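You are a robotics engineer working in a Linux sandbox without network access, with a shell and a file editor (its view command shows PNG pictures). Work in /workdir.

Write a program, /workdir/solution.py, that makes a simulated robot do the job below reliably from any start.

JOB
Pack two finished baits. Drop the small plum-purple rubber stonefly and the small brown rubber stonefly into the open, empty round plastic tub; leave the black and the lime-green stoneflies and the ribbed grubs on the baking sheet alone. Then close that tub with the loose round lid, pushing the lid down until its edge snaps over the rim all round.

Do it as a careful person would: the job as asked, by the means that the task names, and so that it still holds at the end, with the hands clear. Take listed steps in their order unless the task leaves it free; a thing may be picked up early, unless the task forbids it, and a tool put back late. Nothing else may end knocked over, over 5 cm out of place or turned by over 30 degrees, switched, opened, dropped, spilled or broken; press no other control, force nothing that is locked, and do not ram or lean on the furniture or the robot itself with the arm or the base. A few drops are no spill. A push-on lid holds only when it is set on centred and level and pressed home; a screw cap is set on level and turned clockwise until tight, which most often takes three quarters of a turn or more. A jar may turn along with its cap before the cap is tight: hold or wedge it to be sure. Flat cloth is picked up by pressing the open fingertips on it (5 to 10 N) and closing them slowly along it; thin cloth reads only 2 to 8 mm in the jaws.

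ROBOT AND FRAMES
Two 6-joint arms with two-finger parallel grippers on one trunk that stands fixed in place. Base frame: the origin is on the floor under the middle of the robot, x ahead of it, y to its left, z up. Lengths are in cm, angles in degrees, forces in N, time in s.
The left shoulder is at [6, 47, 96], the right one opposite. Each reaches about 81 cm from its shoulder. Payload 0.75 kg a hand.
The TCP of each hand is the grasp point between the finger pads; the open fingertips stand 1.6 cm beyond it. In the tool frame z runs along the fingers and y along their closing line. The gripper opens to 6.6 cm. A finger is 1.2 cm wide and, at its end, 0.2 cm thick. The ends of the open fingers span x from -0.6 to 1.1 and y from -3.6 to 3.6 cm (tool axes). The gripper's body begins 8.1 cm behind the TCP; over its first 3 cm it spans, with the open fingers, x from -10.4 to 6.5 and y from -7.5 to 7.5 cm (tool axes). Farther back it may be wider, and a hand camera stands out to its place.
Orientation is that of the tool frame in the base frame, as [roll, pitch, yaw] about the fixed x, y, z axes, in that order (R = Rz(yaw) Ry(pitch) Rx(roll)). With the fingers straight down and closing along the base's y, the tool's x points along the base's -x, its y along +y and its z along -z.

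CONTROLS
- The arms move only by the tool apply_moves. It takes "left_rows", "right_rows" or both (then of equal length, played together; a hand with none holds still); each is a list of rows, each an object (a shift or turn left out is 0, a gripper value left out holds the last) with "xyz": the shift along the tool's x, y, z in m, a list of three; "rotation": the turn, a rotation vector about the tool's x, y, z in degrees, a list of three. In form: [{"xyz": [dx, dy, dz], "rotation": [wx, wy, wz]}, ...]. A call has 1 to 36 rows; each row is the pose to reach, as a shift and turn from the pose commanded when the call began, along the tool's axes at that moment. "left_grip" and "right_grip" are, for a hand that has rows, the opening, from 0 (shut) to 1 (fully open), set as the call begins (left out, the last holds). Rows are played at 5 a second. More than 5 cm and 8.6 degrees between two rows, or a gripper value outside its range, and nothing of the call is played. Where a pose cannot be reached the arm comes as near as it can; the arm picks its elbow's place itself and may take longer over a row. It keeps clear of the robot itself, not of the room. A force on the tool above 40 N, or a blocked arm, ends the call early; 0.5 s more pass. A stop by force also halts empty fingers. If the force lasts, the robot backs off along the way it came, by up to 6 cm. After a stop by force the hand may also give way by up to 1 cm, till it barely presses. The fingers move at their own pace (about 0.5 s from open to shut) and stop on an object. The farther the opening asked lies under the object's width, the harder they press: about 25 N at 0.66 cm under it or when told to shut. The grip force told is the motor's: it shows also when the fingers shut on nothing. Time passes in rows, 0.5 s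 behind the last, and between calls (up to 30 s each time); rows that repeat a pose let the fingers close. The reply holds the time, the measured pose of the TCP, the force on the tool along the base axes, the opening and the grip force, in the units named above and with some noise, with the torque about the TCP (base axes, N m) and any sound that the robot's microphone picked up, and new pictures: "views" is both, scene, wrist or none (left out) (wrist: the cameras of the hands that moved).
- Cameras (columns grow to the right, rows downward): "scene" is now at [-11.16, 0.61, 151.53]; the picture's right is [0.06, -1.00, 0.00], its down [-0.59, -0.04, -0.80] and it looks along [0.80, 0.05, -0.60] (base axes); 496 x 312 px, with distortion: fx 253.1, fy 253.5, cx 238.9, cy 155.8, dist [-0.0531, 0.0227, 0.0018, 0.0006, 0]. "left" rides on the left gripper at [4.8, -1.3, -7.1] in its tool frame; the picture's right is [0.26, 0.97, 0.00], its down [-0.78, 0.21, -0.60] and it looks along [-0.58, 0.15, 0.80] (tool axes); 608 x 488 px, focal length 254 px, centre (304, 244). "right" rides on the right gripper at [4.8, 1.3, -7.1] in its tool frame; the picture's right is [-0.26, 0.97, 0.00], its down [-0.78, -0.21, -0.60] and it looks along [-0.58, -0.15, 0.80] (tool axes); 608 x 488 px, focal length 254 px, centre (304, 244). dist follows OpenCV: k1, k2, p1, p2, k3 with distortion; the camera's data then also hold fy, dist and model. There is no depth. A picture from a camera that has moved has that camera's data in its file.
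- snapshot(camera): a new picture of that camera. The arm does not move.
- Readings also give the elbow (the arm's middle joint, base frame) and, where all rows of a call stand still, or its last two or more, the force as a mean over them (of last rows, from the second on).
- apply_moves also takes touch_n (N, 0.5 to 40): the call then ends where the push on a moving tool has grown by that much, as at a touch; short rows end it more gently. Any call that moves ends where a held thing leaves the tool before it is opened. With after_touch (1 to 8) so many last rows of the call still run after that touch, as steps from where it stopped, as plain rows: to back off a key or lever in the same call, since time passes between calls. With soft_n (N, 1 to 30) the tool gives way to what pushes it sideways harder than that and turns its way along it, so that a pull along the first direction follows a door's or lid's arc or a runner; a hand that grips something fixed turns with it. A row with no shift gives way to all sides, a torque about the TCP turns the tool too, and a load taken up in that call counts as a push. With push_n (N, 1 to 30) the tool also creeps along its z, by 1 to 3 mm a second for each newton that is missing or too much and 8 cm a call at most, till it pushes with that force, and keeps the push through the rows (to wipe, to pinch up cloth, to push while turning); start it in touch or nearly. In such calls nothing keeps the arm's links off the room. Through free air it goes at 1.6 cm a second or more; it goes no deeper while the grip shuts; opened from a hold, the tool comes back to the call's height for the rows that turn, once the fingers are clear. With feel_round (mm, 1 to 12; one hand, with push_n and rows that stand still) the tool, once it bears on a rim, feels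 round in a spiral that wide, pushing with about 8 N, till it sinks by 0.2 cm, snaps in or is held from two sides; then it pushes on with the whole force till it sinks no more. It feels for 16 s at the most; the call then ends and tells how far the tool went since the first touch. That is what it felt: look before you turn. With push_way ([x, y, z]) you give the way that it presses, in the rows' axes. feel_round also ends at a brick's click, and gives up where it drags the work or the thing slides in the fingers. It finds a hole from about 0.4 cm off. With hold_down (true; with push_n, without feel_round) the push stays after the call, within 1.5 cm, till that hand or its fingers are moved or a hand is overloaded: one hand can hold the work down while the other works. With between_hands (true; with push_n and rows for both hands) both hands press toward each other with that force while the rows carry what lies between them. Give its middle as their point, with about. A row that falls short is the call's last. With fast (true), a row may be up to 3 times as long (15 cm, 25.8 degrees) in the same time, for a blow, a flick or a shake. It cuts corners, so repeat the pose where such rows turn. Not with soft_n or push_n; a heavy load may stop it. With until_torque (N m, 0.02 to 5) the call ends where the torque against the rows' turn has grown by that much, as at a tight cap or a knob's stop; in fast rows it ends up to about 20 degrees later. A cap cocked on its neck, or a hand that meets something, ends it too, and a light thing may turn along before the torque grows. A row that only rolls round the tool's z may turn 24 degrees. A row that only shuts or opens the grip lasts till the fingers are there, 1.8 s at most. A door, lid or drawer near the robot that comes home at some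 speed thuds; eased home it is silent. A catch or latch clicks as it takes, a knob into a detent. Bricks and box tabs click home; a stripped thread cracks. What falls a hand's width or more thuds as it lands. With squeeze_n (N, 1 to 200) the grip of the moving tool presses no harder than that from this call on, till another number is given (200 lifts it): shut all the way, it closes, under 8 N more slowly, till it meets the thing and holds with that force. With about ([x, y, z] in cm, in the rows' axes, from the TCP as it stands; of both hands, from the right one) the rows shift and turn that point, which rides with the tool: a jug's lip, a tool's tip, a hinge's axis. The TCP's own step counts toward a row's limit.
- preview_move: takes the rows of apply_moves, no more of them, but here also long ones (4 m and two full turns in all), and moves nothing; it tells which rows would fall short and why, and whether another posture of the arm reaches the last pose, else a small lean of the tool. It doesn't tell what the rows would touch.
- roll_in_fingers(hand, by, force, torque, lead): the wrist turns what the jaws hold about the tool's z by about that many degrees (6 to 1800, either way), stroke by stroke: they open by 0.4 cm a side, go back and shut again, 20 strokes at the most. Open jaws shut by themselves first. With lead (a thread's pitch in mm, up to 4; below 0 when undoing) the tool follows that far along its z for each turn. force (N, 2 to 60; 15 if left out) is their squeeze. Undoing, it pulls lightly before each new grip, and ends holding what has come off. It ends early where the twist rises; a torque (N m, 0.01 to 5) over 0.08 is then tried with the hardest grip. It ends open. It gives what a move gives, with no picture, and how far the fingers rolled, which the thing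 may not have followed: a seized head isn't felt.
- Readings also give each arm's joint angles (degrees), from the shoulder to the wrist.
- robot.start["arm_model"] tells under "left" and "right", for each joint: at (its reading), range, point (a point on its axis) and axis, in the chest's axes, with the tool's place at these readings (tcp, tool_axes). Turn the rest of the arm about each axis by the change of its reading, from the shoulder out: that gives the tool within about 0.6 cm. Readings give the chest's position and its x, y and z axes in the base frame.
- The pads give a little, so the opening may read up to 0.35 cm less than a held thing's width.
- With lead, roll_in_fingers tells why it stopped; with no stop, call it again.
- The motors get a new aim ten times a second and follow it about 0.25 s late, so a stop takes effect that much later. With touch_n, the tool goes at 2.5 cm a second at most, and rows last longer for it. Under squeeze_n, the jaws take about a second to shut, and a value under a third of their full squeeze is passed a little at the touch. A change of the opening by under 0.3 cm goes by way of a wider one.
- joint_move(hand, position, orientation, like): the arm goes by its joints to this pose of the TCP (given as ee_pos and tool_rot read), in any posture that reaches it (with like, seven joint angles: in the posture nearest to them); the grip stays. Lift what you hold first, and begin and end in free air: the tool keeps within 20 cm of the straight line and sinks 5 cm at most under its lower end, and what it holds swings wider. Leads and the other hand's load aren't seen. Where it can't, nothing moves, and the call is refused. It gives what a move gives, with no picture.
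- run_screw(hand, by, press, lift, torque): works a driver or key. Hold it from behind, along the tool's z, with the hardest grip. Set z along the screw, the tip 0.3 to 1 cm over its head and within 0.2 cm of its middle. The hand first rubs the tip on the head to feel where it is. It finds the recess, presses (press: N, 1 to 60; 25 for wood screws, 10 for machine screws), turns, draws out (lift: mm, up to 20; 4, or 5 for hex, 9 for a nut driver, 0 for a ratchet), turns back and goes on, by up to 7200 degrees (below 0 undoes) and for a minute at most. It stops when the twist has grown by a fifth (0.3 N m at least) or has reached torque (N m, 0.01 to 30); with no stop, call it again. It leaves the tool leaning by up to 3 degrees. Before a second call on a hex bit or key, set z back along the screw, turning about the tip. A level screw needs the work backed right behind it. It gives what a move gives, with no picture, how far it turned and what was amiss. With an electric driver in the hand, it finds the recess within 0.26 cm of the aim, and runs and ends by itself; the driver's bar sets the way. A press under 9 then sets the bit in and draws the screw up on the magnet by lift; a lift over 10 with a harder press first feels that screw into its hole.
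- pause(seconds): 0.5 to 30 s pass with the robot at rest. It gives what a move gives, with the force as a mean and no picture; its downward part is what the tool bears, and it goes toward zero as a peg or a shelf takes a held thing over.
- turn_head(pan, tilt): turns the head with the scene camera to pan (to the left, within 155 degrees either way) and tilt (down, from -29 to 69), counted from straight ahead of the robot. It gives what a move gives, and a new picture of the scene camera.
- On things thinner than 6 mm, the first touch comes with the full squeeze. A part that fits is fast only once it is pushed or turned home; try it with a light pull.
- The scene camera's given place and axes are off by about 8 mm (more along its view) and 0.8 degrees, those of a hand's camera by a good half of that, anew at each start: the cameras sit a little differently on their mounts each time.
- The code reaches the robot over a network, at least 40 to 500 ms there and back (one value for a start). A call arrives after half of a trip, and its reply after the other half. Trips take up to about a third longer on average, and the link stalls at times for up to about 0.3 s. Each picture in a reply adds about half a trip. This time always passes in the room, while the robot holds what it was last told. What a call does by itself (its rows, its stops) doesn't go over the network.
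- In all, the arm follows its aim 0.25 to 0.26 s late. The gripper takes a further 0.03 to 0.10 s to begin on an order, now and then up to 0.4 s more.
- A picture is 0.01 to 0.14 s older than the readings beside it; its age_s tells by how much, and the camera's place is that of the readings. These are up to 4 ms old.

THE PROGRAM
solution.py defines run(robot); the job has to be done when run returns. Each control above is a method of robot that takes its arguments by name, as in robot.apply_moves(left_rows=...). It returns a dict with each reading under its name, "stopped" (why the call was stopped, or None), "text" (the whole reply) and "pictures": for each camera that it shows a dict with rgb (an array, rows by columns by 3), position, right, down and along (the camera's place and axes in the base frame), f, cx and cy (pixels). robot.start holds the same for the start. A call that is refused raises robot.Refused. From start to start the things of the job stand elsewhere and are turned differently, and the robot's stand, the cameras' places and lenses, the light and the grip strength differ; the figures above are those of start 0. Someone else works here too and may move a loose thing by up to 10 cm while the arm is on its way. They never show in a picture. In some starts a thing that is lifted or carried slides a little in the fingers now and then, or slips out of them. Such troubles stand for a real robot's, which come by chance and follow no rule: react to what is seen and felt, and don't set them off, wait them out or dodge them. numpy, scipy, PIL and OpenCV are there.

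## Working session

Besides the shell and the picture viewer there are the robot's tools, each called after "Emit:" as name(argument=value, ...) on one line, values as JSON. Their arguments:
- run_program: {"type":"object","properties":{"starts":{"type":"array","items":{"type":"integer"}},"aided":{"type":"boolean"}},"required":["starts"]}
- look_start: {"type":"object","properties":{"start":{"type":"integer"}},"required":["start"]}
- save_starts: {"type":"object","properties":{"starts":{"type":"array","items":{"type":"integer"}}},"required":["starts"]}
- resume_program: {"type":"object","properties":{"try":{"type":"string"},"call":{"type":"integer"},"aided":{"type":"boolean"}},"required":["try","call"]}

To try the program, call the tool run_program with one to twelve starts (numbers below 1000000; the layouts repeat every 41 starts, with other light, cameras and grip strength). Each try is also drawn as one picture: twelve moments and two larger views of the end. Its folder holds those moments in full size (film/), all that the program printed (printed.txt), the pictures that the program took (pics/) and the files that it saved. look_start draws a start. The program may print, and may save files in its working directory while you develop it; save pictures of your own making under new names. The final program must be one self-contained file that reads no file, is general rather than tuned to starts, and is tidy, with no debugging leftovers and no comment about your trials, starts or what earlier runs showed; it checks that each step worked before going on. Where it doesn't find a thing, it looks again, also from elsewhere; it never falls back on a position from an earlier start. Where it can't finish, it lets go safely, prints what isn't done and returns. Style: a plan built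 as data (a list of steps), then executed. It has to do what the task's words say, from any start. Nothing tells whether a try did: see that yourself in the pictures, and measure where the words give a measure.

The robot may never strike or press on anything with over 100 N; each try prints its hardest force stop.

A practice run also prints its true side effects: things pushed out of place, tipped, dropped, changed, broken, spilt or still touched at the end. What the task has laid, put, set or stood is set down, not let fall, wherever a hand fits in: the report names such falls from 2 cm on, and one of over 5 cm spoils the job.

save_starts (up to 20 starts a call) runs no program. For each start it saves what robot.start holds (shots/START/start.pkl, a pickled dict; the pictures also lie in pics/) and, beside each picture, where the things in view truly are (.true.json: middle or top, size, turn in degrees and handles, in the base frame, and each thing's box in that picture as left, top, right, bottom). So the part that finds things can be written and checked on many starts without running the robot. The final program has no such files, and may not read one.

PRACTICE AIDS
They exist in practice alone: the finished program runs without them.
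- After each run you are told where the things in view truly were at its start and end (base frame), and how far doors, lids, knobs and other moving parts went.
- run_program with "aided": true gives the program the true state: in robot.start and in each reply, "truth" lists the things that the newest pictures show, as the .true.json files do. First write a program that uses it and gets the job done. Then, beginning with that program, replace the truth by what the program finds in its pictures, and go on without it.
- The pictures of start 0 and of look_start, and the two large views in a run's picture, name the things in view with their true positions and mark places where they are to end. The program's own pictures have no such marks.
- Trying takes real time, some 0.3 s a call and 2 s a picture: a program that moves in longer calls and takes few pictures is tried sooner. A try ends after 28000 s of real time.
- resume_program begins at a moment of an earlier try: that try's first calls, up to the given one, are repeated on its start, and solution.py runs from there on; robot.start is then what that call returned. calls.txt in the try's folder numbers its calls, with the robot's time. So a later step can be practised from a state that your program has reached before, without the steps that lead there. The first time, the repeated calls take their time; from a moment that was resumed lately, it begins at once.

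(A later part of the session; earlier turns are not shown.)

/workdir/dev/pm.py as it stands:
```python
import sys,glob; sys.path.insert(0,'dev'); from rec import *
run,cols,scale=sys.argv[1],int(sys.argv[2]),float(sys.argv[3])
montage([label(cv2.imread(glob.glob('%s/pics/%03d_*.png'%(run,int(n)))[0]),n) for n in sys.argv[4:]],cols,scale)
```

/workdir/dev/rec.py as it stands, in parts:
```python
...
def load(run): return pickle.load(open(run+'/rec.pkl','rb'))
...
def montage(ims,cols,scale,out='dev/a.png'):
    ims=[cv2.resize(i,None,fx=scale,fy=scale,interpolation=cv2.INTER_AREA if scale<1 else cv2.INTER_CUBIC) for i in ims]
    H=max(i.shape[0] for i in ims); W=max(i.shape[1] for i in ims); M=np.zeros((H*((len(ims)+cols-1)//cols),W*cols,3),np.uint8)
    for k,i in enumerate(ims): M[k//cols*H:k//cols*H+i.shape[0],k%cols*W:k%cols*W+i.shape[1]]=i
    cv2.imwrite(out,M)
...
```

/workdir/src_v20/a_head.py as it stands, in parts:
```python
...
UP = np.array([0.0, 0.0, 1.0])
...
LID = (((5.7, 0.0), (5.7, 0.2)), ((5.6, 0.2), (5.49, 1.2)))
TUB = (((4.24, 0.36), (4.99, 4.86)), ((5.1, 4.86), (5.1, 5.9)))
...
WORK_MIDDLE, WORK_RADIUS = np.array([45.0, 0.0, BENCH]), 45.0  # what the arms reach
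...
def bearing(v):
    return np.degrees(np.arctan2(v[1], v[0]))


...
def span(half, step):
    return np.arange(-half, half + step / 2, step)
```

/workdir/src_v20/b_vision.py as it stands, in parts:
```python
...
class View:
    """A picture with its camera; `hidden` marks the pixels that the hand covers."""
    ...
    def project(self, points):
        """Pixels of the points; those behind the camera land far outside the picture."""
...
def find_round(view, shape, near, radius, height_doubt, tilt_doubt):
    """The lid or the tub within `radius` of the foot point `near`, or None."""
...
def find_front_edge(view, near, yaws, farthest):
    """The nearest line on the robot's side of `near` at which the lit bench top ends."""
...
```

```bash
cd /workdir && python3 dev/pm.py runs/087_start1025 3 0.9 100 104 116 125 129 142 144; ls runs/087_start1025/pics/1[0-4]*png; cat src/b_vision.py
```

```text
runs/087_start1025/pics/100_left.png
runs/087_start1025/pics/104_left.png
runs/087_start1025/pics/116_left.png
runs/087_start1025/pics/125_left.png
runs/087_start1025/pics/129_right.png
runs/087_start1025/pics/142_right.png
runs/087_start1025/pics/144_right.png
runs/087_start1025/pics/147_scene.png
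runs/087_start1025/pics/148_scene.png
runs/087_start1025/pics/149_scene.png
# ---------------------------------------------------------------- pictures

Round = namedtuple("Round", "foot axis support")  # support: share of the outline seen
Fly = namedtuple("Fly", "kind place yaw score inland")  # inland: a shift clear of an edge
Edge = namedtuple("Edge", "point inward")


def standing(foot):
    return Round(foot, UP, 1.0)


def sample(image, uv):
    return map_coordinates(image, [uv[..., 1], uv[..., 0]], order=1, mode="nearest")


def ramp(x, low, high):
    return np.clip((x - low) / (high - low), 0, 1)


def disc(diameter):
    size = int(diameter) // 2 * 2 + 1
    return cv2.getStructuringElement(cv2.MORPH_ELLIPSE, (size, size))


class View:
    """A picture with its camera; `hidden` marks the pixels that the hand covers."""

    def __init__(self, picture, position=None, axes=None):
        self.lens = picture
        self.position = np.array(picture["position"] if position is None else position, float)
        self.axes = camera_axes(picture) if axes is None else axes
        self.rgb = picture["rgb"].astype(np.float32)
        self.smooth = cv2.GaussianBlur(self.rgb, (0, 0), 0.8)
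        red, blue = self.smooth[..., 0], self.smooth[..., 2]
        self.warmth = (red - blue) / (red + blue + 20)
        self.value = self.smooth.max(2)
        self.blue = blue
        wood = (self.warmth > 0.13) & (self.value > 120)
        self.wood_warmth = np.median(self.warmth[wood]) if wood.any() else 0.3
        self.wood_value = np.percentile(self.value[wood], 70) if wood.any() else 220.0
        self.wood = ramp(self.warmth / self.wood_warmth, 0.35, 0.65) * ramp(
            self.value / self.wood_value, 0.25, 0.4)
        self.hidden = np.zeros(self.value.shape, np.uint8)

    def project(self, points):
        """Pixels of the points; those behind the camera land far outside the picture."""
        local = (np.asarray(points, float) - self.position) @ self.axes
        depth = np.maximum(local[..., 2], 0.05)
        x, y = local[..., 0] / depth, local[..., 1] / depth
        if self.lens.get("dist") is not None:
            k1, k2, p1, p2, k3 = self.lens["dist"]
            r2 = np.minimum(x * x + y * y, 3.0)
            gain = 1 + r2 * (k1 + r2 * (k2 + r2 * k3))
            x, y = (x * gain + 2 * p1 * x * y + p2 * (r2 + 2 * x * x),
                    y * gain + p1 * (r2 + 2 * y * y) + 2 * p2 * x * y)
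        return np.stack([self.lens["cx"] + self.lens["f"] * x,
                         self.lens["cy"] + self.lens.get("fy", self.lens["f"]) * y], -1)

    def sees(self, uv):
        rows, columns = self.value.shape
        inside = ((uv > 2) & (uv < [columns - 3, rows - 3])).all(-1)
        return inside & (sample(self.hidden.astype(np.float32), uv) < 0.01)

    def hide(self, points):
        """Marks the convex hull of the points as covered."""
        uv = np.clip(self.project(points), -5000, 5000).astype(np.int32)
        mask = cv2.fillConvexPoly(np.zeros_like(self.hidden), cv2.convexHull(uv), 1)
        self.hidden |= cv2.dilate(mask, disc(7))

    def level_by(self, thing):
        """Turns the camera about the foot of `thing` so that this stands upright."""
        rotation = tilt_to(thing.axis).T
        self.position = thing.foot + rotation @ (self.position - thing.foot)
        self.axes = rotation @ self.axes


def camera_axes(picture):
    return np.column_stack([picture["right"], picture["down"], picture["along"]])


def finger_corners(side, opening, back):
    """A finger's outline: from `back` cm behind its end, round the end, and back."""
    near = np.array([TIP_X[0], side * opening / 2, TIP[2]])
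    far = np.array([TIP_X[1], side * opening / 2, TIP[2]])
    return np.array([near + back * np.array([FLARE[0], side * FLARE[1], -1]), near,
                     far, far + back * np.array([FLARE[2], 0, -1])])


def mount_offset(view, opening):
    """How far a hand camera truly sits from its given place, judged by the fingers' edges.

    `view` is in the tool frame. Returns the offset and the contrast that it explains.
    """
    points, ahead = [], []
    for side in (-1, 1):
        corners = finger_corners(side, opening, 1.5)[::side]
        for (a, b), t in product(zip(corners, corners[1:]), np.linspace(0.1, 0.9, 8)):
            points.append(a + (b - a) * t)
            ahead.append(a + (b - a) * (t + 0.01))
    shade = np.log(view.rgb.max(2) + 15)
    best = np.zeros(3)
    for half, step, gap in ((1.6, 0.2, 4.0), (0.3, 0.06, 1.5), (0.08, 0.02, 1.0)):
        offsets = best + grid(*[span(half, step)] * 3)
        uv = view.project(np.array(points) - offsets[:, None])
        along = view.project(np.array(ahead) - offsets[:, None]) - uv
        out = unit(along[..., ::-1]) * [-gap, gap]
        blurred = gaussian_filter(shade, gap / 2)
        contrast = np.tanh((sample(blurred, uv + out) - sample(blurred, uv - out)) / 0.9).mean(1)
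        best = offsets[contrast.argmax()]
    return best, contrast.max()


def spot_round(view, shape, feet):
    """The foot among `feet` at which `shape` best stands out from bare wood, and its score."""
    directions = circles(((1, 0),), 20)[:, :2]
    uv = view.project(feet[:, None] + circles(shape[0][:1] + shape[-1][-1:], 24))
    outline = np.take_along_axis(uv, (uv @ directions.T).argmax(1)[..., None], 1)
    middle = outline.mean(1, keepdims=True)

    def ring(scale):
        pixels = middle + scale * (outline - middle)
        return pixels, view.sees(pixels)

    def mean(image, scale):
        pixels, seen = ring(scale)
        return (sample(image, pixels) * seen).sum(1) / (seen.sum(1) + 1.5)

    plastic = (1 - view.wood) * ramp(view.value / view.wood_value, 0.18, 0.3)
    if shape is TUB:
        colour = plastic * ramp(view.blue / view.wood_value, 0.95, 0.75) * ramp(
            view.warmth / view.wood_warmth, 0.25, -0.05)
    else:
        colour = plastic * ramp(view.blue / view.wood_value, 0.5, 0.8)
    score = (mean(colour, 0.87) * (mean(plastic, 0.6) + mean(plastic, 0.3)) / 2
             * (mean(view.wood, 1.17) + mean(view.wood, 1.35)) / 2)
    return feet[score.argmax()], score.max()


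def hull_samples(view, body):
    """Points of `body` at even angles of sight round its outline, with the normals there."""
    uv = np.clip(view.project(body), -3000, 3000).astype(np.float32)
    order = cv2.convexHull(uv, returnPoints=False)[:, 0]
    order = np.r_[order, order[0]]
    angles = np.linalg.norm(np.diff(unit(body[order] - view.position), axis=0), axis=1)
    way = np.r_[0, np.cumsum(angles)]
    steps = (np.arange(160) + 0.5) / 160 * way[-1]
    k = np.searchsorted(way, steps) - 1
    share = ((steps - way[k]) / angles[k])[:, None]
    return (body[order[k]] * (1 - share) + body[order[k + 1]] * share,
            unit(np.diff(uv[order], axis=0)[k, ::-1] * [1, -1]))


def contours(view, shape, foot, axis):
    """Points on the outline of `shape` and on its parts' near upper edges, with their normals."""
    def sampled(rings):
        return hull_samples(view, foot + circles(rings, 90) @ tilt_to(axis).T)

    hulls = [sampled(part) for part in shape]
    points, normals = (np.vstack(column) for column in zip(*hulls))
    beyond = view.project(points) + 0.3 * normals
    outer = np.all([(beyond @ n.T - (view.project(p) * n).sum(1)).max(1) > 0 for p, n in hulls], 0)
    edges = [(points[outer], normals[outer])]
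    for part in shape:
        points, normals = (column[::2] for column in sampled(part[-1:]))
        near = ((points - foot - part[-1][1] * axis) * (view.position - points)).sum(1) > 0
        edges.append((points[near], normals[near]))
    return (np.vstack(column) for column in zip(*edges))


def edge_profiles(view, uv, normals, steps):
    """At `steps` pixels along each normal: the change of colour, and how like an outline it is."""
    lines = uv[:, None] + steps[:, None] * normals[:, None]
    inner, outer = lines - normals[:, None], lines + normals[:, None]
    change = np.linalg.norm([sample(plane, outer) - sample(plane, inner)
                             for plane in view.smooth.transpose(2, 0, 1)], axis=0)
    inner, outer = 3 * inner - 2 * lines, 3 * outer - 2 * lines
    return change, (np.tanh(change / 35) * view.sees(inner) * view.sees(outer)
                    * (1 - 0.8 * sample(view.wood, inner)) * (0.7 + 0.3 * sample(view.wood, outer)))


def doubt(sideways, height, tilt):
    """The five ways in which a standing thing may be off: rows of a shift and a turn."""
    return np.eye(5, 6) * [sideways, sideways, height, tilt, tilt, 0]


def fit_round(view, shape, guess, doubts, pivot=None):
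    """Fits the pose of `shape` to its outline: first by a narrowing search, then finely.

    The rows of `doubts` tell how far the `guess` may be off; their turns are about `pivot`.
    """
    pivot, random = guess.foot if pivot is None else pivot, np.random.default_rng(0)
    offset, spread, support = np.zeros(5), np.eye(5), 0.0  # in units of the doubts

    def moved(offset):
        shift, rotation = offset @ doubts[:, :3], turn(offset @ doubts[:, 3:])
        return pivot + shift + rotation @ (guess.foot - pivot), rotation @ guess.axis

    for searching in [True] * 7 + [False] * 4:
        points, normals = contours(view, shape, *moved(offset))
        uv = view.project(points)
        motions = [row[:3] + np.radians(np.cross(row[3:], points - pivot)) for row in doubts]
        slopes = np.column_stack([((view.project(points + 0.01 * motion) - uv) * normals).sum(1)
                                  for motion in motions]) * 100
        rows = np.arange(len(uv))
        if searching:
            trials = random.multivariate_normal(np.zeros(5), spread, 2000)
            shifts = np.clip(trials @ slopes.T, -40, 40)
            reach = np.ceil(abs(shifts).max())
            likeness = edge_profiles(view, uv, normals, span(reach, 0.5))[1]
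            likeness = gaussian_filter1d(likeness, 0.5 + 0.5 * shifts.std(), axis=1)
            score = likeness[rows, np.round(2 * (shifts + reach)).astype(int)].mean(1)
            best = trials[np.argsort(score - 0.003 * ((offset + trials) ** 2).sum(1))[-60:]]
            offset, spread = offset + best.mean(0), 1.5 * np.cov(best.T)
        else:
            steps = span(2.5, 0.1)
            change, likeness = edge_profiles(view, uv, normals, steps)
            crest = (change > np.roll(change, 1, 1)) & (change >= np.roll(change, -1, 1))
            likeness = likeness * crest * (abs(steps) < 2.45)
            peak = (likeness / (1 + (steps / 2) ** 2)).argmax(1)
            gaps, found = steps[peak], likeness[rows, peak]
            weighted = slopes.T * found / (1 + (gaps / 0.7) ** 2) / 2
            offset += np.linalg.solve(weighted @ slopes + np.eye(5), weighted @ gaps - offset)
            support = np.mean((found > 0.25) & (abs(gaps) < 1.0))
    return Round(*moved(offset), support)


def find_round(view, shape, near, radius, height_doubt, tilt_doubt):
    """The lid or the tub within `radius` of the foot point `near`, or None."""
    offsets = grid(span(radius, 1.0), span(radius, 1.0), [0.0])
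    feet, best = near + offsets[flat_distance(offsets, 0 * UP) <= radius], Round(near, UP, 0.0)
    for rise in height_doubt * np.array([0, 1.5, -1.5, 3, -3]):
        foot, score = spot_round(view, shape, feet + rise * UP)
        if score > 0.15:
            found = fit_round(view, shape, standing(foot), doubt(0.8, height_doubt, tilt_doubt))
            best = found if found.support > best.support + 0.05 else best
        if best.support > CLEAR:
            break
    return best if best.support > 0.3 else None


def fit_held_lid(view, guess, hand):
    """The lid in the fingers of the `hand`, where it may have drooped or swung aside."""
    sideways, across, along = hand.axes.T
    doubts = np.zeros((5, 6))
    doubts[:3, :3] = 0.25 * sideways, 0.08 * across, 0.15 * along
    doubts[3:, 3:] = 5 * sideways, along
    ahead = unit(along - (along @ guess.axis) * guess.axis)
    pivot = guess.foot - LID_RADIUS * ahead + LID_HEIGHT / 2 * guess.axis
    return fit_round(view, LID, guess, doubts, pivot)


def find_front_edge(view, near, yaws, farthest):
    """The nearest line on the robot's side of `near` at which the lit bench top ends."""
    shade = np.log(cv2.GaussianBlur(view.rgb[..., 0], (0, 0), 0.6) + 10)
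    distances, sideways = np.arange(-1, farthest, 0.1), span(24, 1.0)
    best = None
    for yaw in yaws:
        inward, along = heading(yaw), heading(yaw + 90)
        uv = view.project(near - distances[:, None, None] * inward + sideways[:, None] * along)
        light, wood, seen = sample(shade, uv), sample(view.wood, uv), view.sees(uv)
        seen = seen[:-8] & seen[8:]
        lit = wood * (light > np.log(0.7 * view.wood_value))
        drop = np.clip(light[:-8] - light[8:], -0.3, 0.3) * lit[:-8] * seen
        strength = drop.sum(1) / (seen.sum(1) + 10)
        weight = np.convolve(strength, np.ones(7) / 7, "same") * (1 - distances[4:-4] / 80)
        k = weight.argmax()
        if strength[k] > 0.035 and (best is None or weight[k] > best[0]):
            best = weight[k], Edge(near - distances[k + 4] * inward, inward)


def top_view(view, middle, half, scale):
    """The level square round `middle` as if seen from above: places, log colours, wood, seen."""
    axis = span(half, 1 / scale)
    places = (middle + grid(axis, axis, [0.0])).reshape(len(axis), -1, 3)
    uv = np.clip(view.project(places), -10, 2000).astype(np.float32)
    colours, wood = (cv2.remap(image.astype(np.float32), uv, None, cv2.INTER_LINEAR)
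                     for image in (view.rgb, view.wood))
    return places, np.log(cv2.GaussianBlur(colours, (0, 0), scale / 10) + 5), wood, view.sees(uv)


def match_oval(image, yaw, scale):
    """How like a fly's oval along `yaw` the image is at each place, and how strongly so."""
    axis = np.arange(-int(2.4 * scale), int(2.4 * scale) + 1) / scale
    along, across = (grid(axis, axis) @ about_z(yaw)[:2, :2]).T.reshape(2, len(axis), -1)
    window = ramp(np.hypot(along / 2.4, across / 1.5), 1.0, 0.8)
    window /= window.sum()
    oval = ramp(np.hypot(along / 1.5, across / 0.55), 1.3, 0.6)
    oval -= (window * oval).sum()
    oval_spread, joint = (window * oval ** 2).sum(), cv2.filter2D(image, -1, window * oval)
    spread = cv2.filter2D(image ** 2, -1, window) - cv2.filter2D(image, -1, window) ** 2
    return joint / np.sqrt((abs(spread) + 1e-3) * oval_spread), joint / oval_spread


def closed(image, diameter):
    """The image with its dark spots filled in, where they are narrower than `diameter`."""
    return cv2.morphologyEx(image, cv2.MORPH_CLOSE, disc(diameter))


def find_flies(view, middle, half, least=0.6, lit=0.6):
    """The stoneflies within `half` of `middle`: dark, grainy ovals amid bare wood.

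    That wood must be `lit` like the bench's top; its legs, rails and shelf are darker.
    """
    scale, yaws = min(10, 150 / half), np.arange(0, 180, 10)
    places, top, wood, seen = top_view(view, middle + 0.4 * UP, half + 2, scale)
    light, bench = top[..., :2].mean(2) * seen, closed(wood * seen, 2.6 * scale)
    dark = (closed(light, 2.6 * scale) - light) * bench * seen
    detail = dark - cv2.GaussianBlur(dark, (0, 0), scale / 5)
    likeness, depth = np.stack([match_oval(dark, yaw, scale) for yaw in yaws], 1)
    scores = likeness * ramp(depth, 0.05, 0.35)
    best, flies = scores.max(0) * (seen & (flat_distance(places, middle) < half)), []
    for row, column in np.argwhere((best > least) & (best == cv2.dilate(best, disc(3 * scale)))):
        place = at_height(places[row, column], middle[2])
        away = flat_distance(places, place)
        if seen[away < 2].mean() < 0.7:
            continue
        core, ring = seen & (away < 0.5), seen & (abs(away - 1.8) < 0.3)
        bare = ring & (wood > 0.5) & (dark < dark[core].mean() / 2)
        score = (best[row, column] * ramp(detail[seen & (away < 1)].std(), 0.005, 0.045)
                 * ramp(bare.sum() / ring.sum(), 0.45, 0.65)
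                 * ramp(np.exp(np.median(top[ring, 0])) / view.wood_value, lit - 0.12, lit))
        if score > least:
            red, green, blue = np.median(top[bare], axis=0) - top[core].mean(0)
            kind = "plum" if green - (red + blue) / 2 > 0.22 * green else "brown"
            beyond = ring & (bench < 0.5)
            overlap = 1 - np.cos(np.pi * beyond.sum() / ring.sum())
            inland = overlap * flat((place - places[beyond]).mean(0)) if beyond.any() else 0 * UP
            flies.append(Fly(kind, place, yaws[scores[:, row, column].argmax()], score, inland))
    return flies


def find_flies_in_tub(view, foot):
    """The stoneflies' offsets from the tub's `foot` by kind, by how they differ from its floor."""
    places, top, _, seen = top_view(view, foot + 0.7 * UP, TUB_RADIUS + 1, 10)
    floor = seen & (flat_distance(places, foot) < TUB_FLOOR_RADIUS + 0.3)
    if not floor.any():
        return {}
    red, green, blue = (top[floor] - np.median(top[floor], axis=0)).T
    patches = {"plum": (red - green > 0.22) & (blue > green - 0.05)}
    around = (cv2.medianBlur((top * 40).astype(np.uint8), 25) + 0.5) / 40
    red, green, blue = (top - around)[floor].T
    patches["brown"] = (green - blue > 0.13) & (green < 0.1)
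    return {kind: places[floor][patch].mean(0) - foot for kind, patch in patches.items()
            if patch.sum() > 25}
```

View /workdir/dev/a.png

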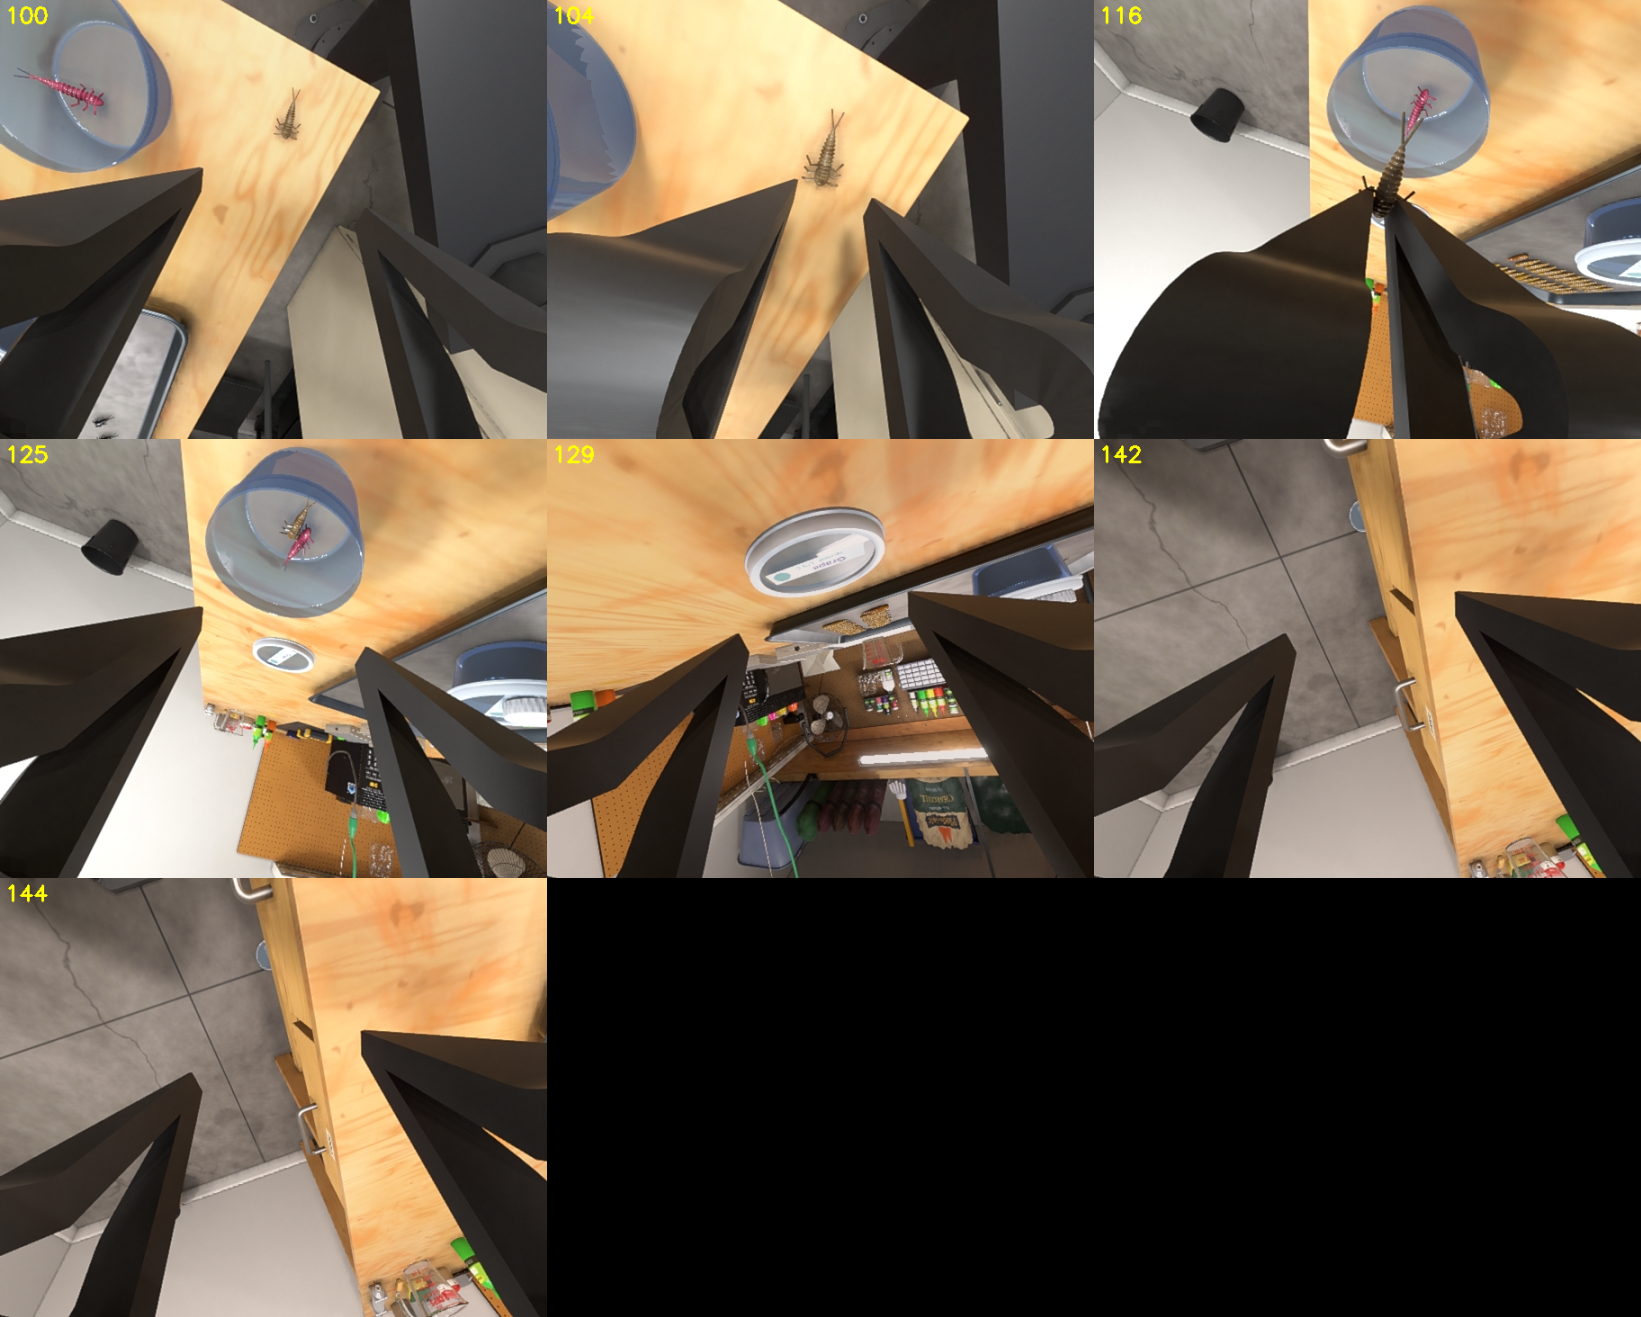

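```bash
cd /workdir && cat dev/rec.py; cat runs/087_start1025/pics/090_scene.json; cat src/z_debug.py | head -120
```

```text
import pickle,sys,time,json,os
exec(''.join(open('/workdir/src/'+f+'.py').read()+'\n' for f in('a_head','b_vision','c_arm','d_job')))
np.set_printoptions(precision=2,suppress=True,linewidth=200)
def load(run): return pickle.load(open(run+'/rec.pkl','rb'))
def view_of(r):
    v=View(dict(r['lens'],rgb=cv2.imdecode(r['png'],1)),r['position'],r['axes']); v.hidden=cv2.imdecode(r['hidden'],0); return v
def bgr(v): return np.ascontiguousarray(v.lens['rgb'][...,::-1])
def truth(r):
    T={}
    for t in r['truth'] or []:
        n=t['name']
        if n in('plum stonefly','brown stonefly'): T[n[:-9]]=t
        elif n in('tub lid','bait tub'):
            z=t['centre'][2]
            if (n=='bait tub' and z==97.4 or n=='tub lid' and z==99.9) and not t.get('tilt'): continue
            T[n[-3:]]=t
    return T
def montage(ims,cols,scale,out='dev/a.png'):
    ims=[cv2.resize(i,None,fx=scale,fy=scale,interpolation=cv2.INTER_AREA if scale<1 else cv2.INTER_CUBIC) for i in ims]
    H=max(i.shape[0] for i in ims); W=max(i.shape[1] for i in ims); M=np.zeros((H*((len(ims)+cols-1)//cols),W*cols,3),np.uint8)
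    for k,i in enumerate(ims): M[k//cols*H:k//cols*H+i.shape[0],k%cols*W:k%cols*W+i.shape[1]]=i
    cv2.imwrite(out,M)
def label(im,t): cv2.putText(im,str(t),(5,25),0,0.8,(0,255,255),2); return im
def overlay(v,shape,f,crop=True,zoom=2,text=''):
    im=cv2.resize(bgr(v),None,fx=zoom,fy=zoom,interpolation=cv2.INTER_CUBIC)
    uv=v.project(next(contours(v,shape,f.foot,f.axis)))
    P=lambda x:np.round(((x+0.5)*zoom-0.5)*8).astype(np.int32)
    for p in P(uv): cv2.circle(im,tuple(map(int,p)),6,(0,0,255),-1,cv2.LINE_AA,3)
    if crop:
        lo=np.maximum((uv.min(0)-15)*zoom,0).astype(int); hi=((uv.max(0)+15)*zoom).astype(int); im=im[lo[1]:hi[1],lo[0]:hi[0]].copy()
    return label(im,text)
def strip(ims,height=None,width=2000,out='dev/a.png'):
    if height: ims=[cv2.resize(i,(max(1,i.shape[1]*height//i.shape[0]),height),interpolation=cv2.INTER_AREA) for i in ims]
    H=max(i.shape[0] for i in ims); rows=[[]]
    for i in ims:
        if sum(j.shape[1] for j in rows[-1])+i.shape[1]>width: rows.append([])
        rows[-1].append(i)
    W=max(sum(j.shape[1] for j in r) for r in rows); M=np.zeros((H*len(rows),W,3),np.uint8)
    for k,r in enumerate(rows):
        x=0
        for i in r: M[k*H:k*H+i.shape[0],x:x+i.shape[1]]=i; x+=i.shape[1]
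    cv2.imwrite(out,M)
if __name__=='__main__':
    run,cols,scale=sys.argv[1],int(sys.argv[2]),float(sys.argv[3]); ns=list(map(int,sys.argv[4:])); ims={}
    for r in load(run):
        if r['n'] in ns and r['n'] not in ims:
            v=view_of(r); im=bgr(v)
            cv2.drawContours(im,cv2.findContours(v.hidden,cv2.RETR_LIST,cv2.CHAIN_APPROX_NONE)[0],-1,(0,255,0),1); ims[r['n']]=label(im,r['n'])
    montage(list(ims.values()),cols,scale)
{"position": [-11.83, 0.01, 150.16], "right": [0.0008, -1.0, 0.0], "down": [-0.7074, -0.0006, -0.7068], "along": [0.7068, 0.0006, -0.7074], "f": 212.4, "cx": 238.9, "cy": 155.8, "fy": 212.7, "dist": [-0.0531, 0.0227, 0.0018, 0.0006, 0], "model": "radial", "age_s": 0.044}# ---------------------------------------------------------------- DEBUG TAIL
import pickle, traceback, time as _time
np.set_printoptions(precision=2, suppress=True, linewidth=220)
_LOG = open('log.txt', 'w'); _REC = []; _S = dict(n=0, truth={}, step='', job=None)
def log(*a): print(*a, file=_LOG, flush=True)
def _truth(reply):
    T = {}
    for t in reply.get('truth') or []:
        n = t['name']
        if n in ('plum stonefly', 'brown stonefly'): T[n[:-9]] = t
        elif n in ('tub lid', 'bait tub'):
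            if t.get('yaw') == _S.get('fixed_yaw', 999): continue
            T.setdefault(n[-3:] + '_all', []).append(t)
    return T
def _tstr(reply):
    out = []
    for t in reply.get('truth') or []:
        n = t['name']
        if n in ('plum stonefly', 'brown stonefly'): out.append('%s%s y%d' % (n[:2], t['centre'], t.get('yaw', 0)))
        elif n in ('tub lid', 'bait tub'):
            z = t['centre'][2]
            if (n == 'bait tub' and z == 97.4 or n == 'tub lid' and z == 99.9) and not t.get('tilt'): continue
            out.append('%s%s t%s' % (n[-3:], t['centre'], t.get('tilt')))
    return ' '.join(out)
_call = Link.call
def call(self, control, **a):
    r = _call(self, control, **a); _S['n'] += 1
    side = a.get('hand') or ('left' if 'left_rows' in a else 'right' if 'right_rows' in a else a.get('camera'))
    extra = [l for l in r['text'].split('\n') if l.startswith(('heard', 'stopped')) or 'short' in l]
    if control in ('snapshot', 'turn_head'): log('#%d' % _S['n'], control, side, _tstr(r))
    elif side in SHOULDER:
        arm = [x for x in _S['job'].arms if x.side == side][0]
        o = {k: v for k, v in a.items() if k in ('push_n',) or k.endswith('_grip')}
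        log('#%d' % _S['n'], 't%.0f' % r['time'], side[0], 'jm' if control == 'joint_move' else 'r%d' % len(a[side + '_rows']), o or '', 'tip', arm.pose.tip, 'op', r[side + '_opening'], r[side + '_force'] if 'push_n' in a else '', 'q', arm.joints(arm.pose).round(), *extra)
    return r
Link.call = call
_go = Arm.go
def go(self, goal, *a, **k):
    _go(self, goal, *a, **k); log('     err', self.pose.tip - goal.tip, turn_vector(self.pose.axes @ goal.axes.T).round(1))
Arm.go = go
_look = Arm.look
def look(self):
    v = _look(self); _keep('look', v, (), {}); return v
Arm.look = look
def _png(view):
    if 'png' not in view.__dict__: view.png = cv2.imencode('.png', view.lens['rgb'])[1]
    return view.png
def _keep(name, view, a, k, out=None):
    job = _S['job']
    _REC.append(dict(f=name, n=_S['n'], step=_S['step'], side=job.hand.side, pose=tuple(job.hand.pose), opening=job.hand.opening, mount=job.hand.mount,
                     lens={x: y for x, y in view.lens.items() if x != 'rgb'}, position=view.position, axes=view.axes, 
                     png=_png(view), hidden=cv2.imencode('.png', view.hidden)[1], args=[tuple(x) if isinstance(x, tuple) else x for x in a], kw=k, out=tuple(out) if isinstance(out, tuple) else None, truth=job.link.reply.get('truth')))
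def _wrap(name, show):
    f = globals()[name]
    def g(*a, **k):
        t = _time.process_time(); r = f(*a, **k)
        view = a[0]; job = _S['job']
        log('   ', name, show(r), '%.1fs' % (_time.process_time() - t))
        if name != 'mount_offset': _keep(name, view, a[1:], k, r)
        return r
    globals()[name] = g
_wrap('find_flies', lambda r: ['%s %s y%.0f s%.2f' % (f.kind, f.place[:2].round(1), f.yaw, f.score) for f in r if f.place[0] > 28])
_wrap('find_flies_in_tub', lambda r: {k: str(p.round(1)) for k, p in r.items()})
_wrap('find_round', lambda r: r and 'ok')
_wrap('fit_round', lambda r: '%s axis %s sup %.2f' % (r.foot, np.degrees(r.axis[:2]).round(1), r.support))
_wrap('find_front_edge', lambda r: r and '%s %.1f' % (r.point, bearing(r.inward)))
_wrap('mount_offset', lambda r: r)
for _n in globals().get('_MORE', ()): _wrap(_n, lambda r: r)
_init = Job.__init__
def init(self, robot): _init(self, robot); _S['job'] = self
Job.__init__ = init
_sight = Job.sight_lid
def sight(self): _sight(self); log('    SLOPE', np.degrees(self.slope[:2]).round(1), 'stray', self.stray[:2].round(1))
Job.sight_lid = sight
PLAN = [s._replace(action=sight) if s.action is _sight else s for s in PLAN]
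def _step(step):
    def action(job, *a):
        _S['step'] = step.name; log('==', step.name)
        try: step.action(job, *a)
        except Trouble as e: log('!! TROUBLE', e); raise
    return step._replace(action=action)
PLAN = [_step(s) for s in PLAN]
_run = run
def run(robot):
    try: _run(robot)
    except Exception: log(traceback.format_exc()); print(traceback.format_exc()[-600:])
    finally: pickle.dump(_REC, open('rec.pkl', 'wb'))
```

```bash
cd /workdir && cat > dev/t_edge1.py <<'E'
import sys,glob; sys.path.insert(0,'dev'); from rec import *
def pic(f):
    d=json.load(open(f[:-4]+'.json')); d['rgb']=cv2.imread(f)[...,::-1].copy(); return d
if __name__=='__main__':
  ims=[]
  for f in sys.argv[1:]:
    view=View(pic(f))
    tub, lid = (find_round(view, shape, WORK_MIDDLE, WORK_RADIUS, 0.02, 0.3) for shape in (TUB, LID))
    edge = find_front_edge(view, lid.foot, span(70, 1.0), 40)
    print(f,tub.foot,lid.foot,edge.point,bearing(edge.inward),(lid.foot-edge.point)@edge.inward, view.wood_value)
    im=cv2.resize(bgr(view),None,fx=4,fy=4,interpolation=cv2.INTER_CUBIC)
    uv=view.project(edge.point+span(24,1.0)[:,None]*np.cross(UP,edge.inward))
    for p in uv: cv2.circle(im,tuple(((p+.5)*4).astype(int).tolist()),2,(255,0,0),-1)
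    c=(view.project(edge.point)*4).astype(int)
    ims.append(im[max(c[1]-300,0):c[1]+300,c[0]-300:c[0]+300])
  montage(ims,3,1.0)
E
python3 dev/t_edge1.py runs/087_start1025/pics/{008,070,090}_scene.png
```

```text
runs/087_start1025/pics/008_scene.png [45.04  1.41 94.  ] [67.52 -9.24 94.  ] [ 51.34 -24.87  94.  ] 44.0 22.5 232.94958
runs/087_start1025/pics/070_scene.png [45.27  2.43 94.  ] [67.53 -9.23 94.  ] [ 51.34 -24.86  94.  ] 44.0 22.5 233.38344
runs/087_start1025/pics/090_scene.png [45.27  2.43 94.  ] [67.52 -9.24 94.  ] [ 51.4 -24.8  94. ] 44.0 22.399999999999995 233.07603
```

View /workdir/dev/a.png

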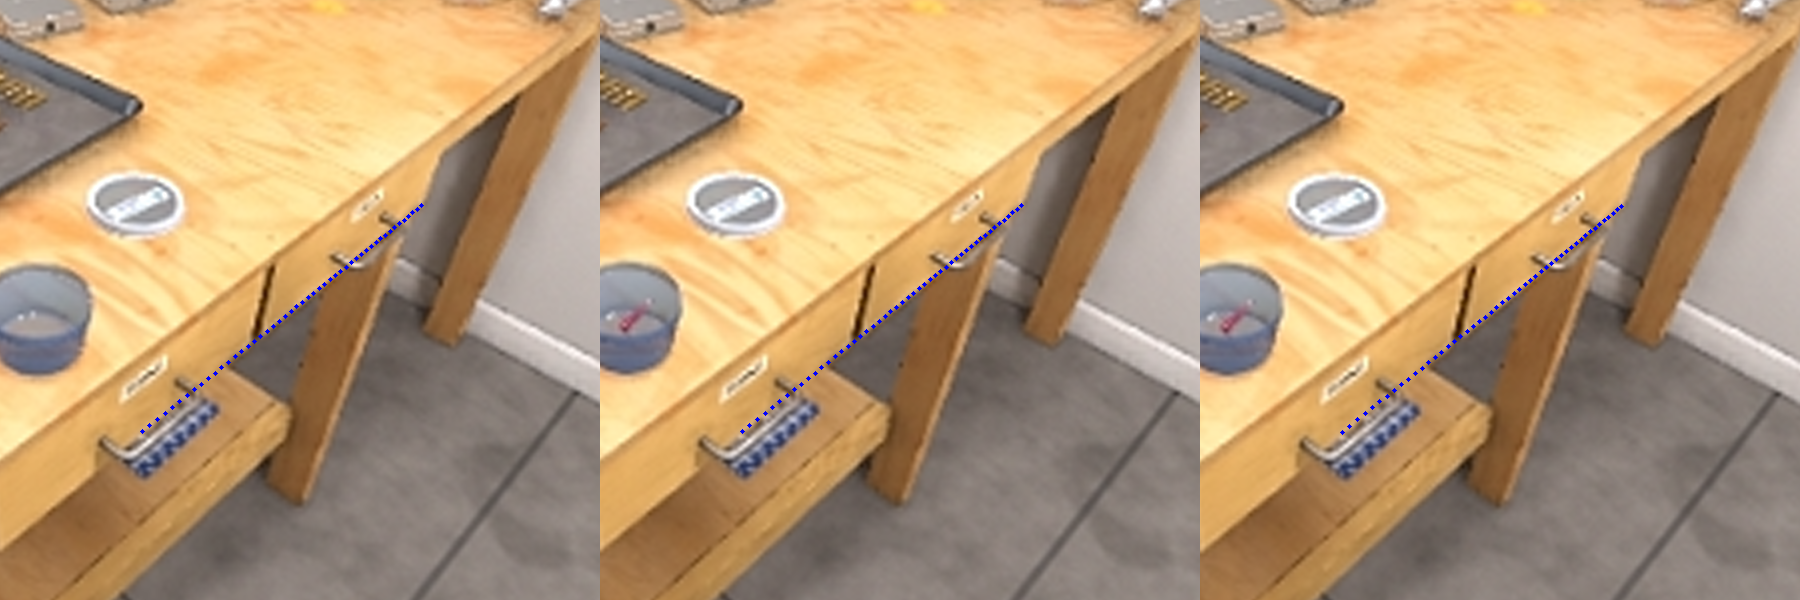

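```bash
cd /workdir && md5sum solution.py && ls dev | tr '\n' ' '; echo; ls shots | wc -l; ls runs | wc -l; nproc; ls runs/*/pics/*_scene.png | wc -l; grep -l find_front_edge dev/*.py
```

```text
5dbec12935edfe01c148b42066fad174  solution.py
a.png b.png bestfit.py cock.py e30.py e31.py e32.py e33.py e34.py e35.py e36.py e37.py e38.py e39.py e40.py e41.py e42.py e43.py e44.py e45.py e46.py e47.py e48.py e49.py e50.py e51.py e52.py ed.py edges.py final_v20.py fing.py fing2.py fits.py fr.pkl fr.py geo.py l2.sh ladder.txt lg.sh lib0.py lidsum.py lint.py m0.png m1.png m2.png mk_flyset.py mont.py nf.py nf_out.pkl ns.py pm.py rec.py rf.py sum.py t1.py t2.py t3.py t_221.py t_bench.py t_brink.py t_edge.py t_edge1.py t_el.py t_fit2.py t_fit3.py t_fly.py t_follow.py t_fr.py t_go.py t_grasp.py t_held.py t_held2.py t_hook.py t_intub.py t_kin.py t_l7.py t_lit.py t_mc.py t_nf.py t_nf2.py t_nf3.py t_nf4.py t_nf5.py t_plan.py t_reach.py t_scene.py t_scenefly.py t_see.py t_shape.py t_slide.py t_slip.py t_sup.py t_trail.py t_turn.py t_x.py table.py ver.py ver2.py ver3.py x1.py x10.py x11.py x12.py x13.py x14.py x15.py x16.py x17.py x18.py x19.py x2.py x20.py x21.py x22.py x23.py x24.py x25.py x26.py x3.py x4.py x5.py x6.py x7.py x8.py x9.py xh.py 
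30
294
2
163
dev/e32.py
dev/edges.py
dev/final_v20.py
dev/fits.py
dev/t_bench.py
dev/t_brink.py
dev/t_edge.py
dev/t_edge1.py
dev/t_plan.py
dev/t_scene.py
dev/t_slide.py
```

```bash
cd /workdir && cat dev/t_scene.py; cat dev/t_edge.py; ls shots | tr '\n' ' '; cat shots/0/pics/*scene.true.json | head -60; ls runs/*/rec.pkl | wc -l; ls -d runs/*/pics | wc -l; df -h . | tail -1
```

```text
import pickle,json,time,sys
exec(open('src/a_head.py').read()+open('src/b_vision.py').read())
np.set_printoptions(precision=1,suppress=True,linewidth=200)
for s in range(30):
    d=pickle.load(open(f'shots/{s}/start.pkl','rb')); T={}
    for c in ['scene','left','right']:
        for t in json.load(open(f'shots/{s}/pics/000_{c}.true.json'))['things']:
            if t['name'] in('tub lid','bait tub') and t['foot_top_z'][0]>94.1: continue
            T[t['name']]=np.array(t['centre'])
    t0=time.time(); v=View(d['pictures']['scene']); o=[s]
    for n,sh in(('bait tub',TUB),('tub lid',LID)):
        offsets = grid(span(45, 1.0), span(45, 1.0), [0.0])
        f,sc=spot_round(v,sh,WORK_MIDDLE + offsets[np.hypot(*offsets.T[:2]) <= 45]); r=fit_round(v,sh,f,(0.8,0.02,0.3))
        o+=[n[-3:],(r.foot-T.get(n,0))[:2],'%.2f %.2f'%(sc,r.support)]
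    e=find_front_edge(v,r.foot,span(70,1.0),40); o+=['edge %.1f %.0f'%((r.foot-e.point)@e.inward,bearing(e.inward))]
    print(*o,'%.1fs'%(time.time()-t0))
exec(open('dev/rec.py').read().split("if __name__")[0])
import glob
for run in sys.argv[1:]:
    try: R=load(run)
    except Exception: continue
    last=None; out=[]
    for r in R:
        if r['f']=='find_front_edge' and r['out'] : e=Edge(*r['out'])
        if r['f']=='find_round' and r['out'] and 'slide' in r['step']: last=Round(*r['out'])
        if r['f']=='find_round' and r['out'] and 'pinch' in r['step'] and last is not None:
            v=view_of(r); lid=Round(*r['out']); v.level_by(lid)
            g=find_front_edge(v,lid.foot,bearing(e.inward)+span(10,1.0),15)
            out.append('%.1f/%s'%((last.foot-e.point)@e.inward,g and '%.1f(%.0f)'%((lid.foot-g.point)@g.inward,bearing(g.inward)-bearing(e.inward))))
    print(run,*out)
0 1 10 11 12 13 14 15 16 17 18 19 2 20 21 22 23 24 25 26 27 28 29 3 4 5 6 7 8 9 {"time_s": 0.0, "things": [{"name": "plum stonefly", "centre": [54.7, 14.6, 94.3], "size": [3.6, 0.8, 0.7], "yaw": 140.0, "tilt": 0, "foot_top_z": [94.0, 94.7]}, {"name": "bait tub", "centre": [46.1, 1.4, 97.0], "size": [10.3, 10.1, 5.9], "yaw": 109.0, "tilt": 0, "foot_top_z": [94.0, 99.9], "box": [232, 169, 265, 203]}, {"name": "brown stonefly", "centre": [36.6, 15.2, 94.3], "size": [2.7, 0.8, 0.7], "yaw": 14.0, "tilt": 0, "foot_top_z": [94.0, 94.7], "box": [197, 210, 204, 221]}]}257
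57
/dev/vda        252G  5.6G   76G   7% /
```

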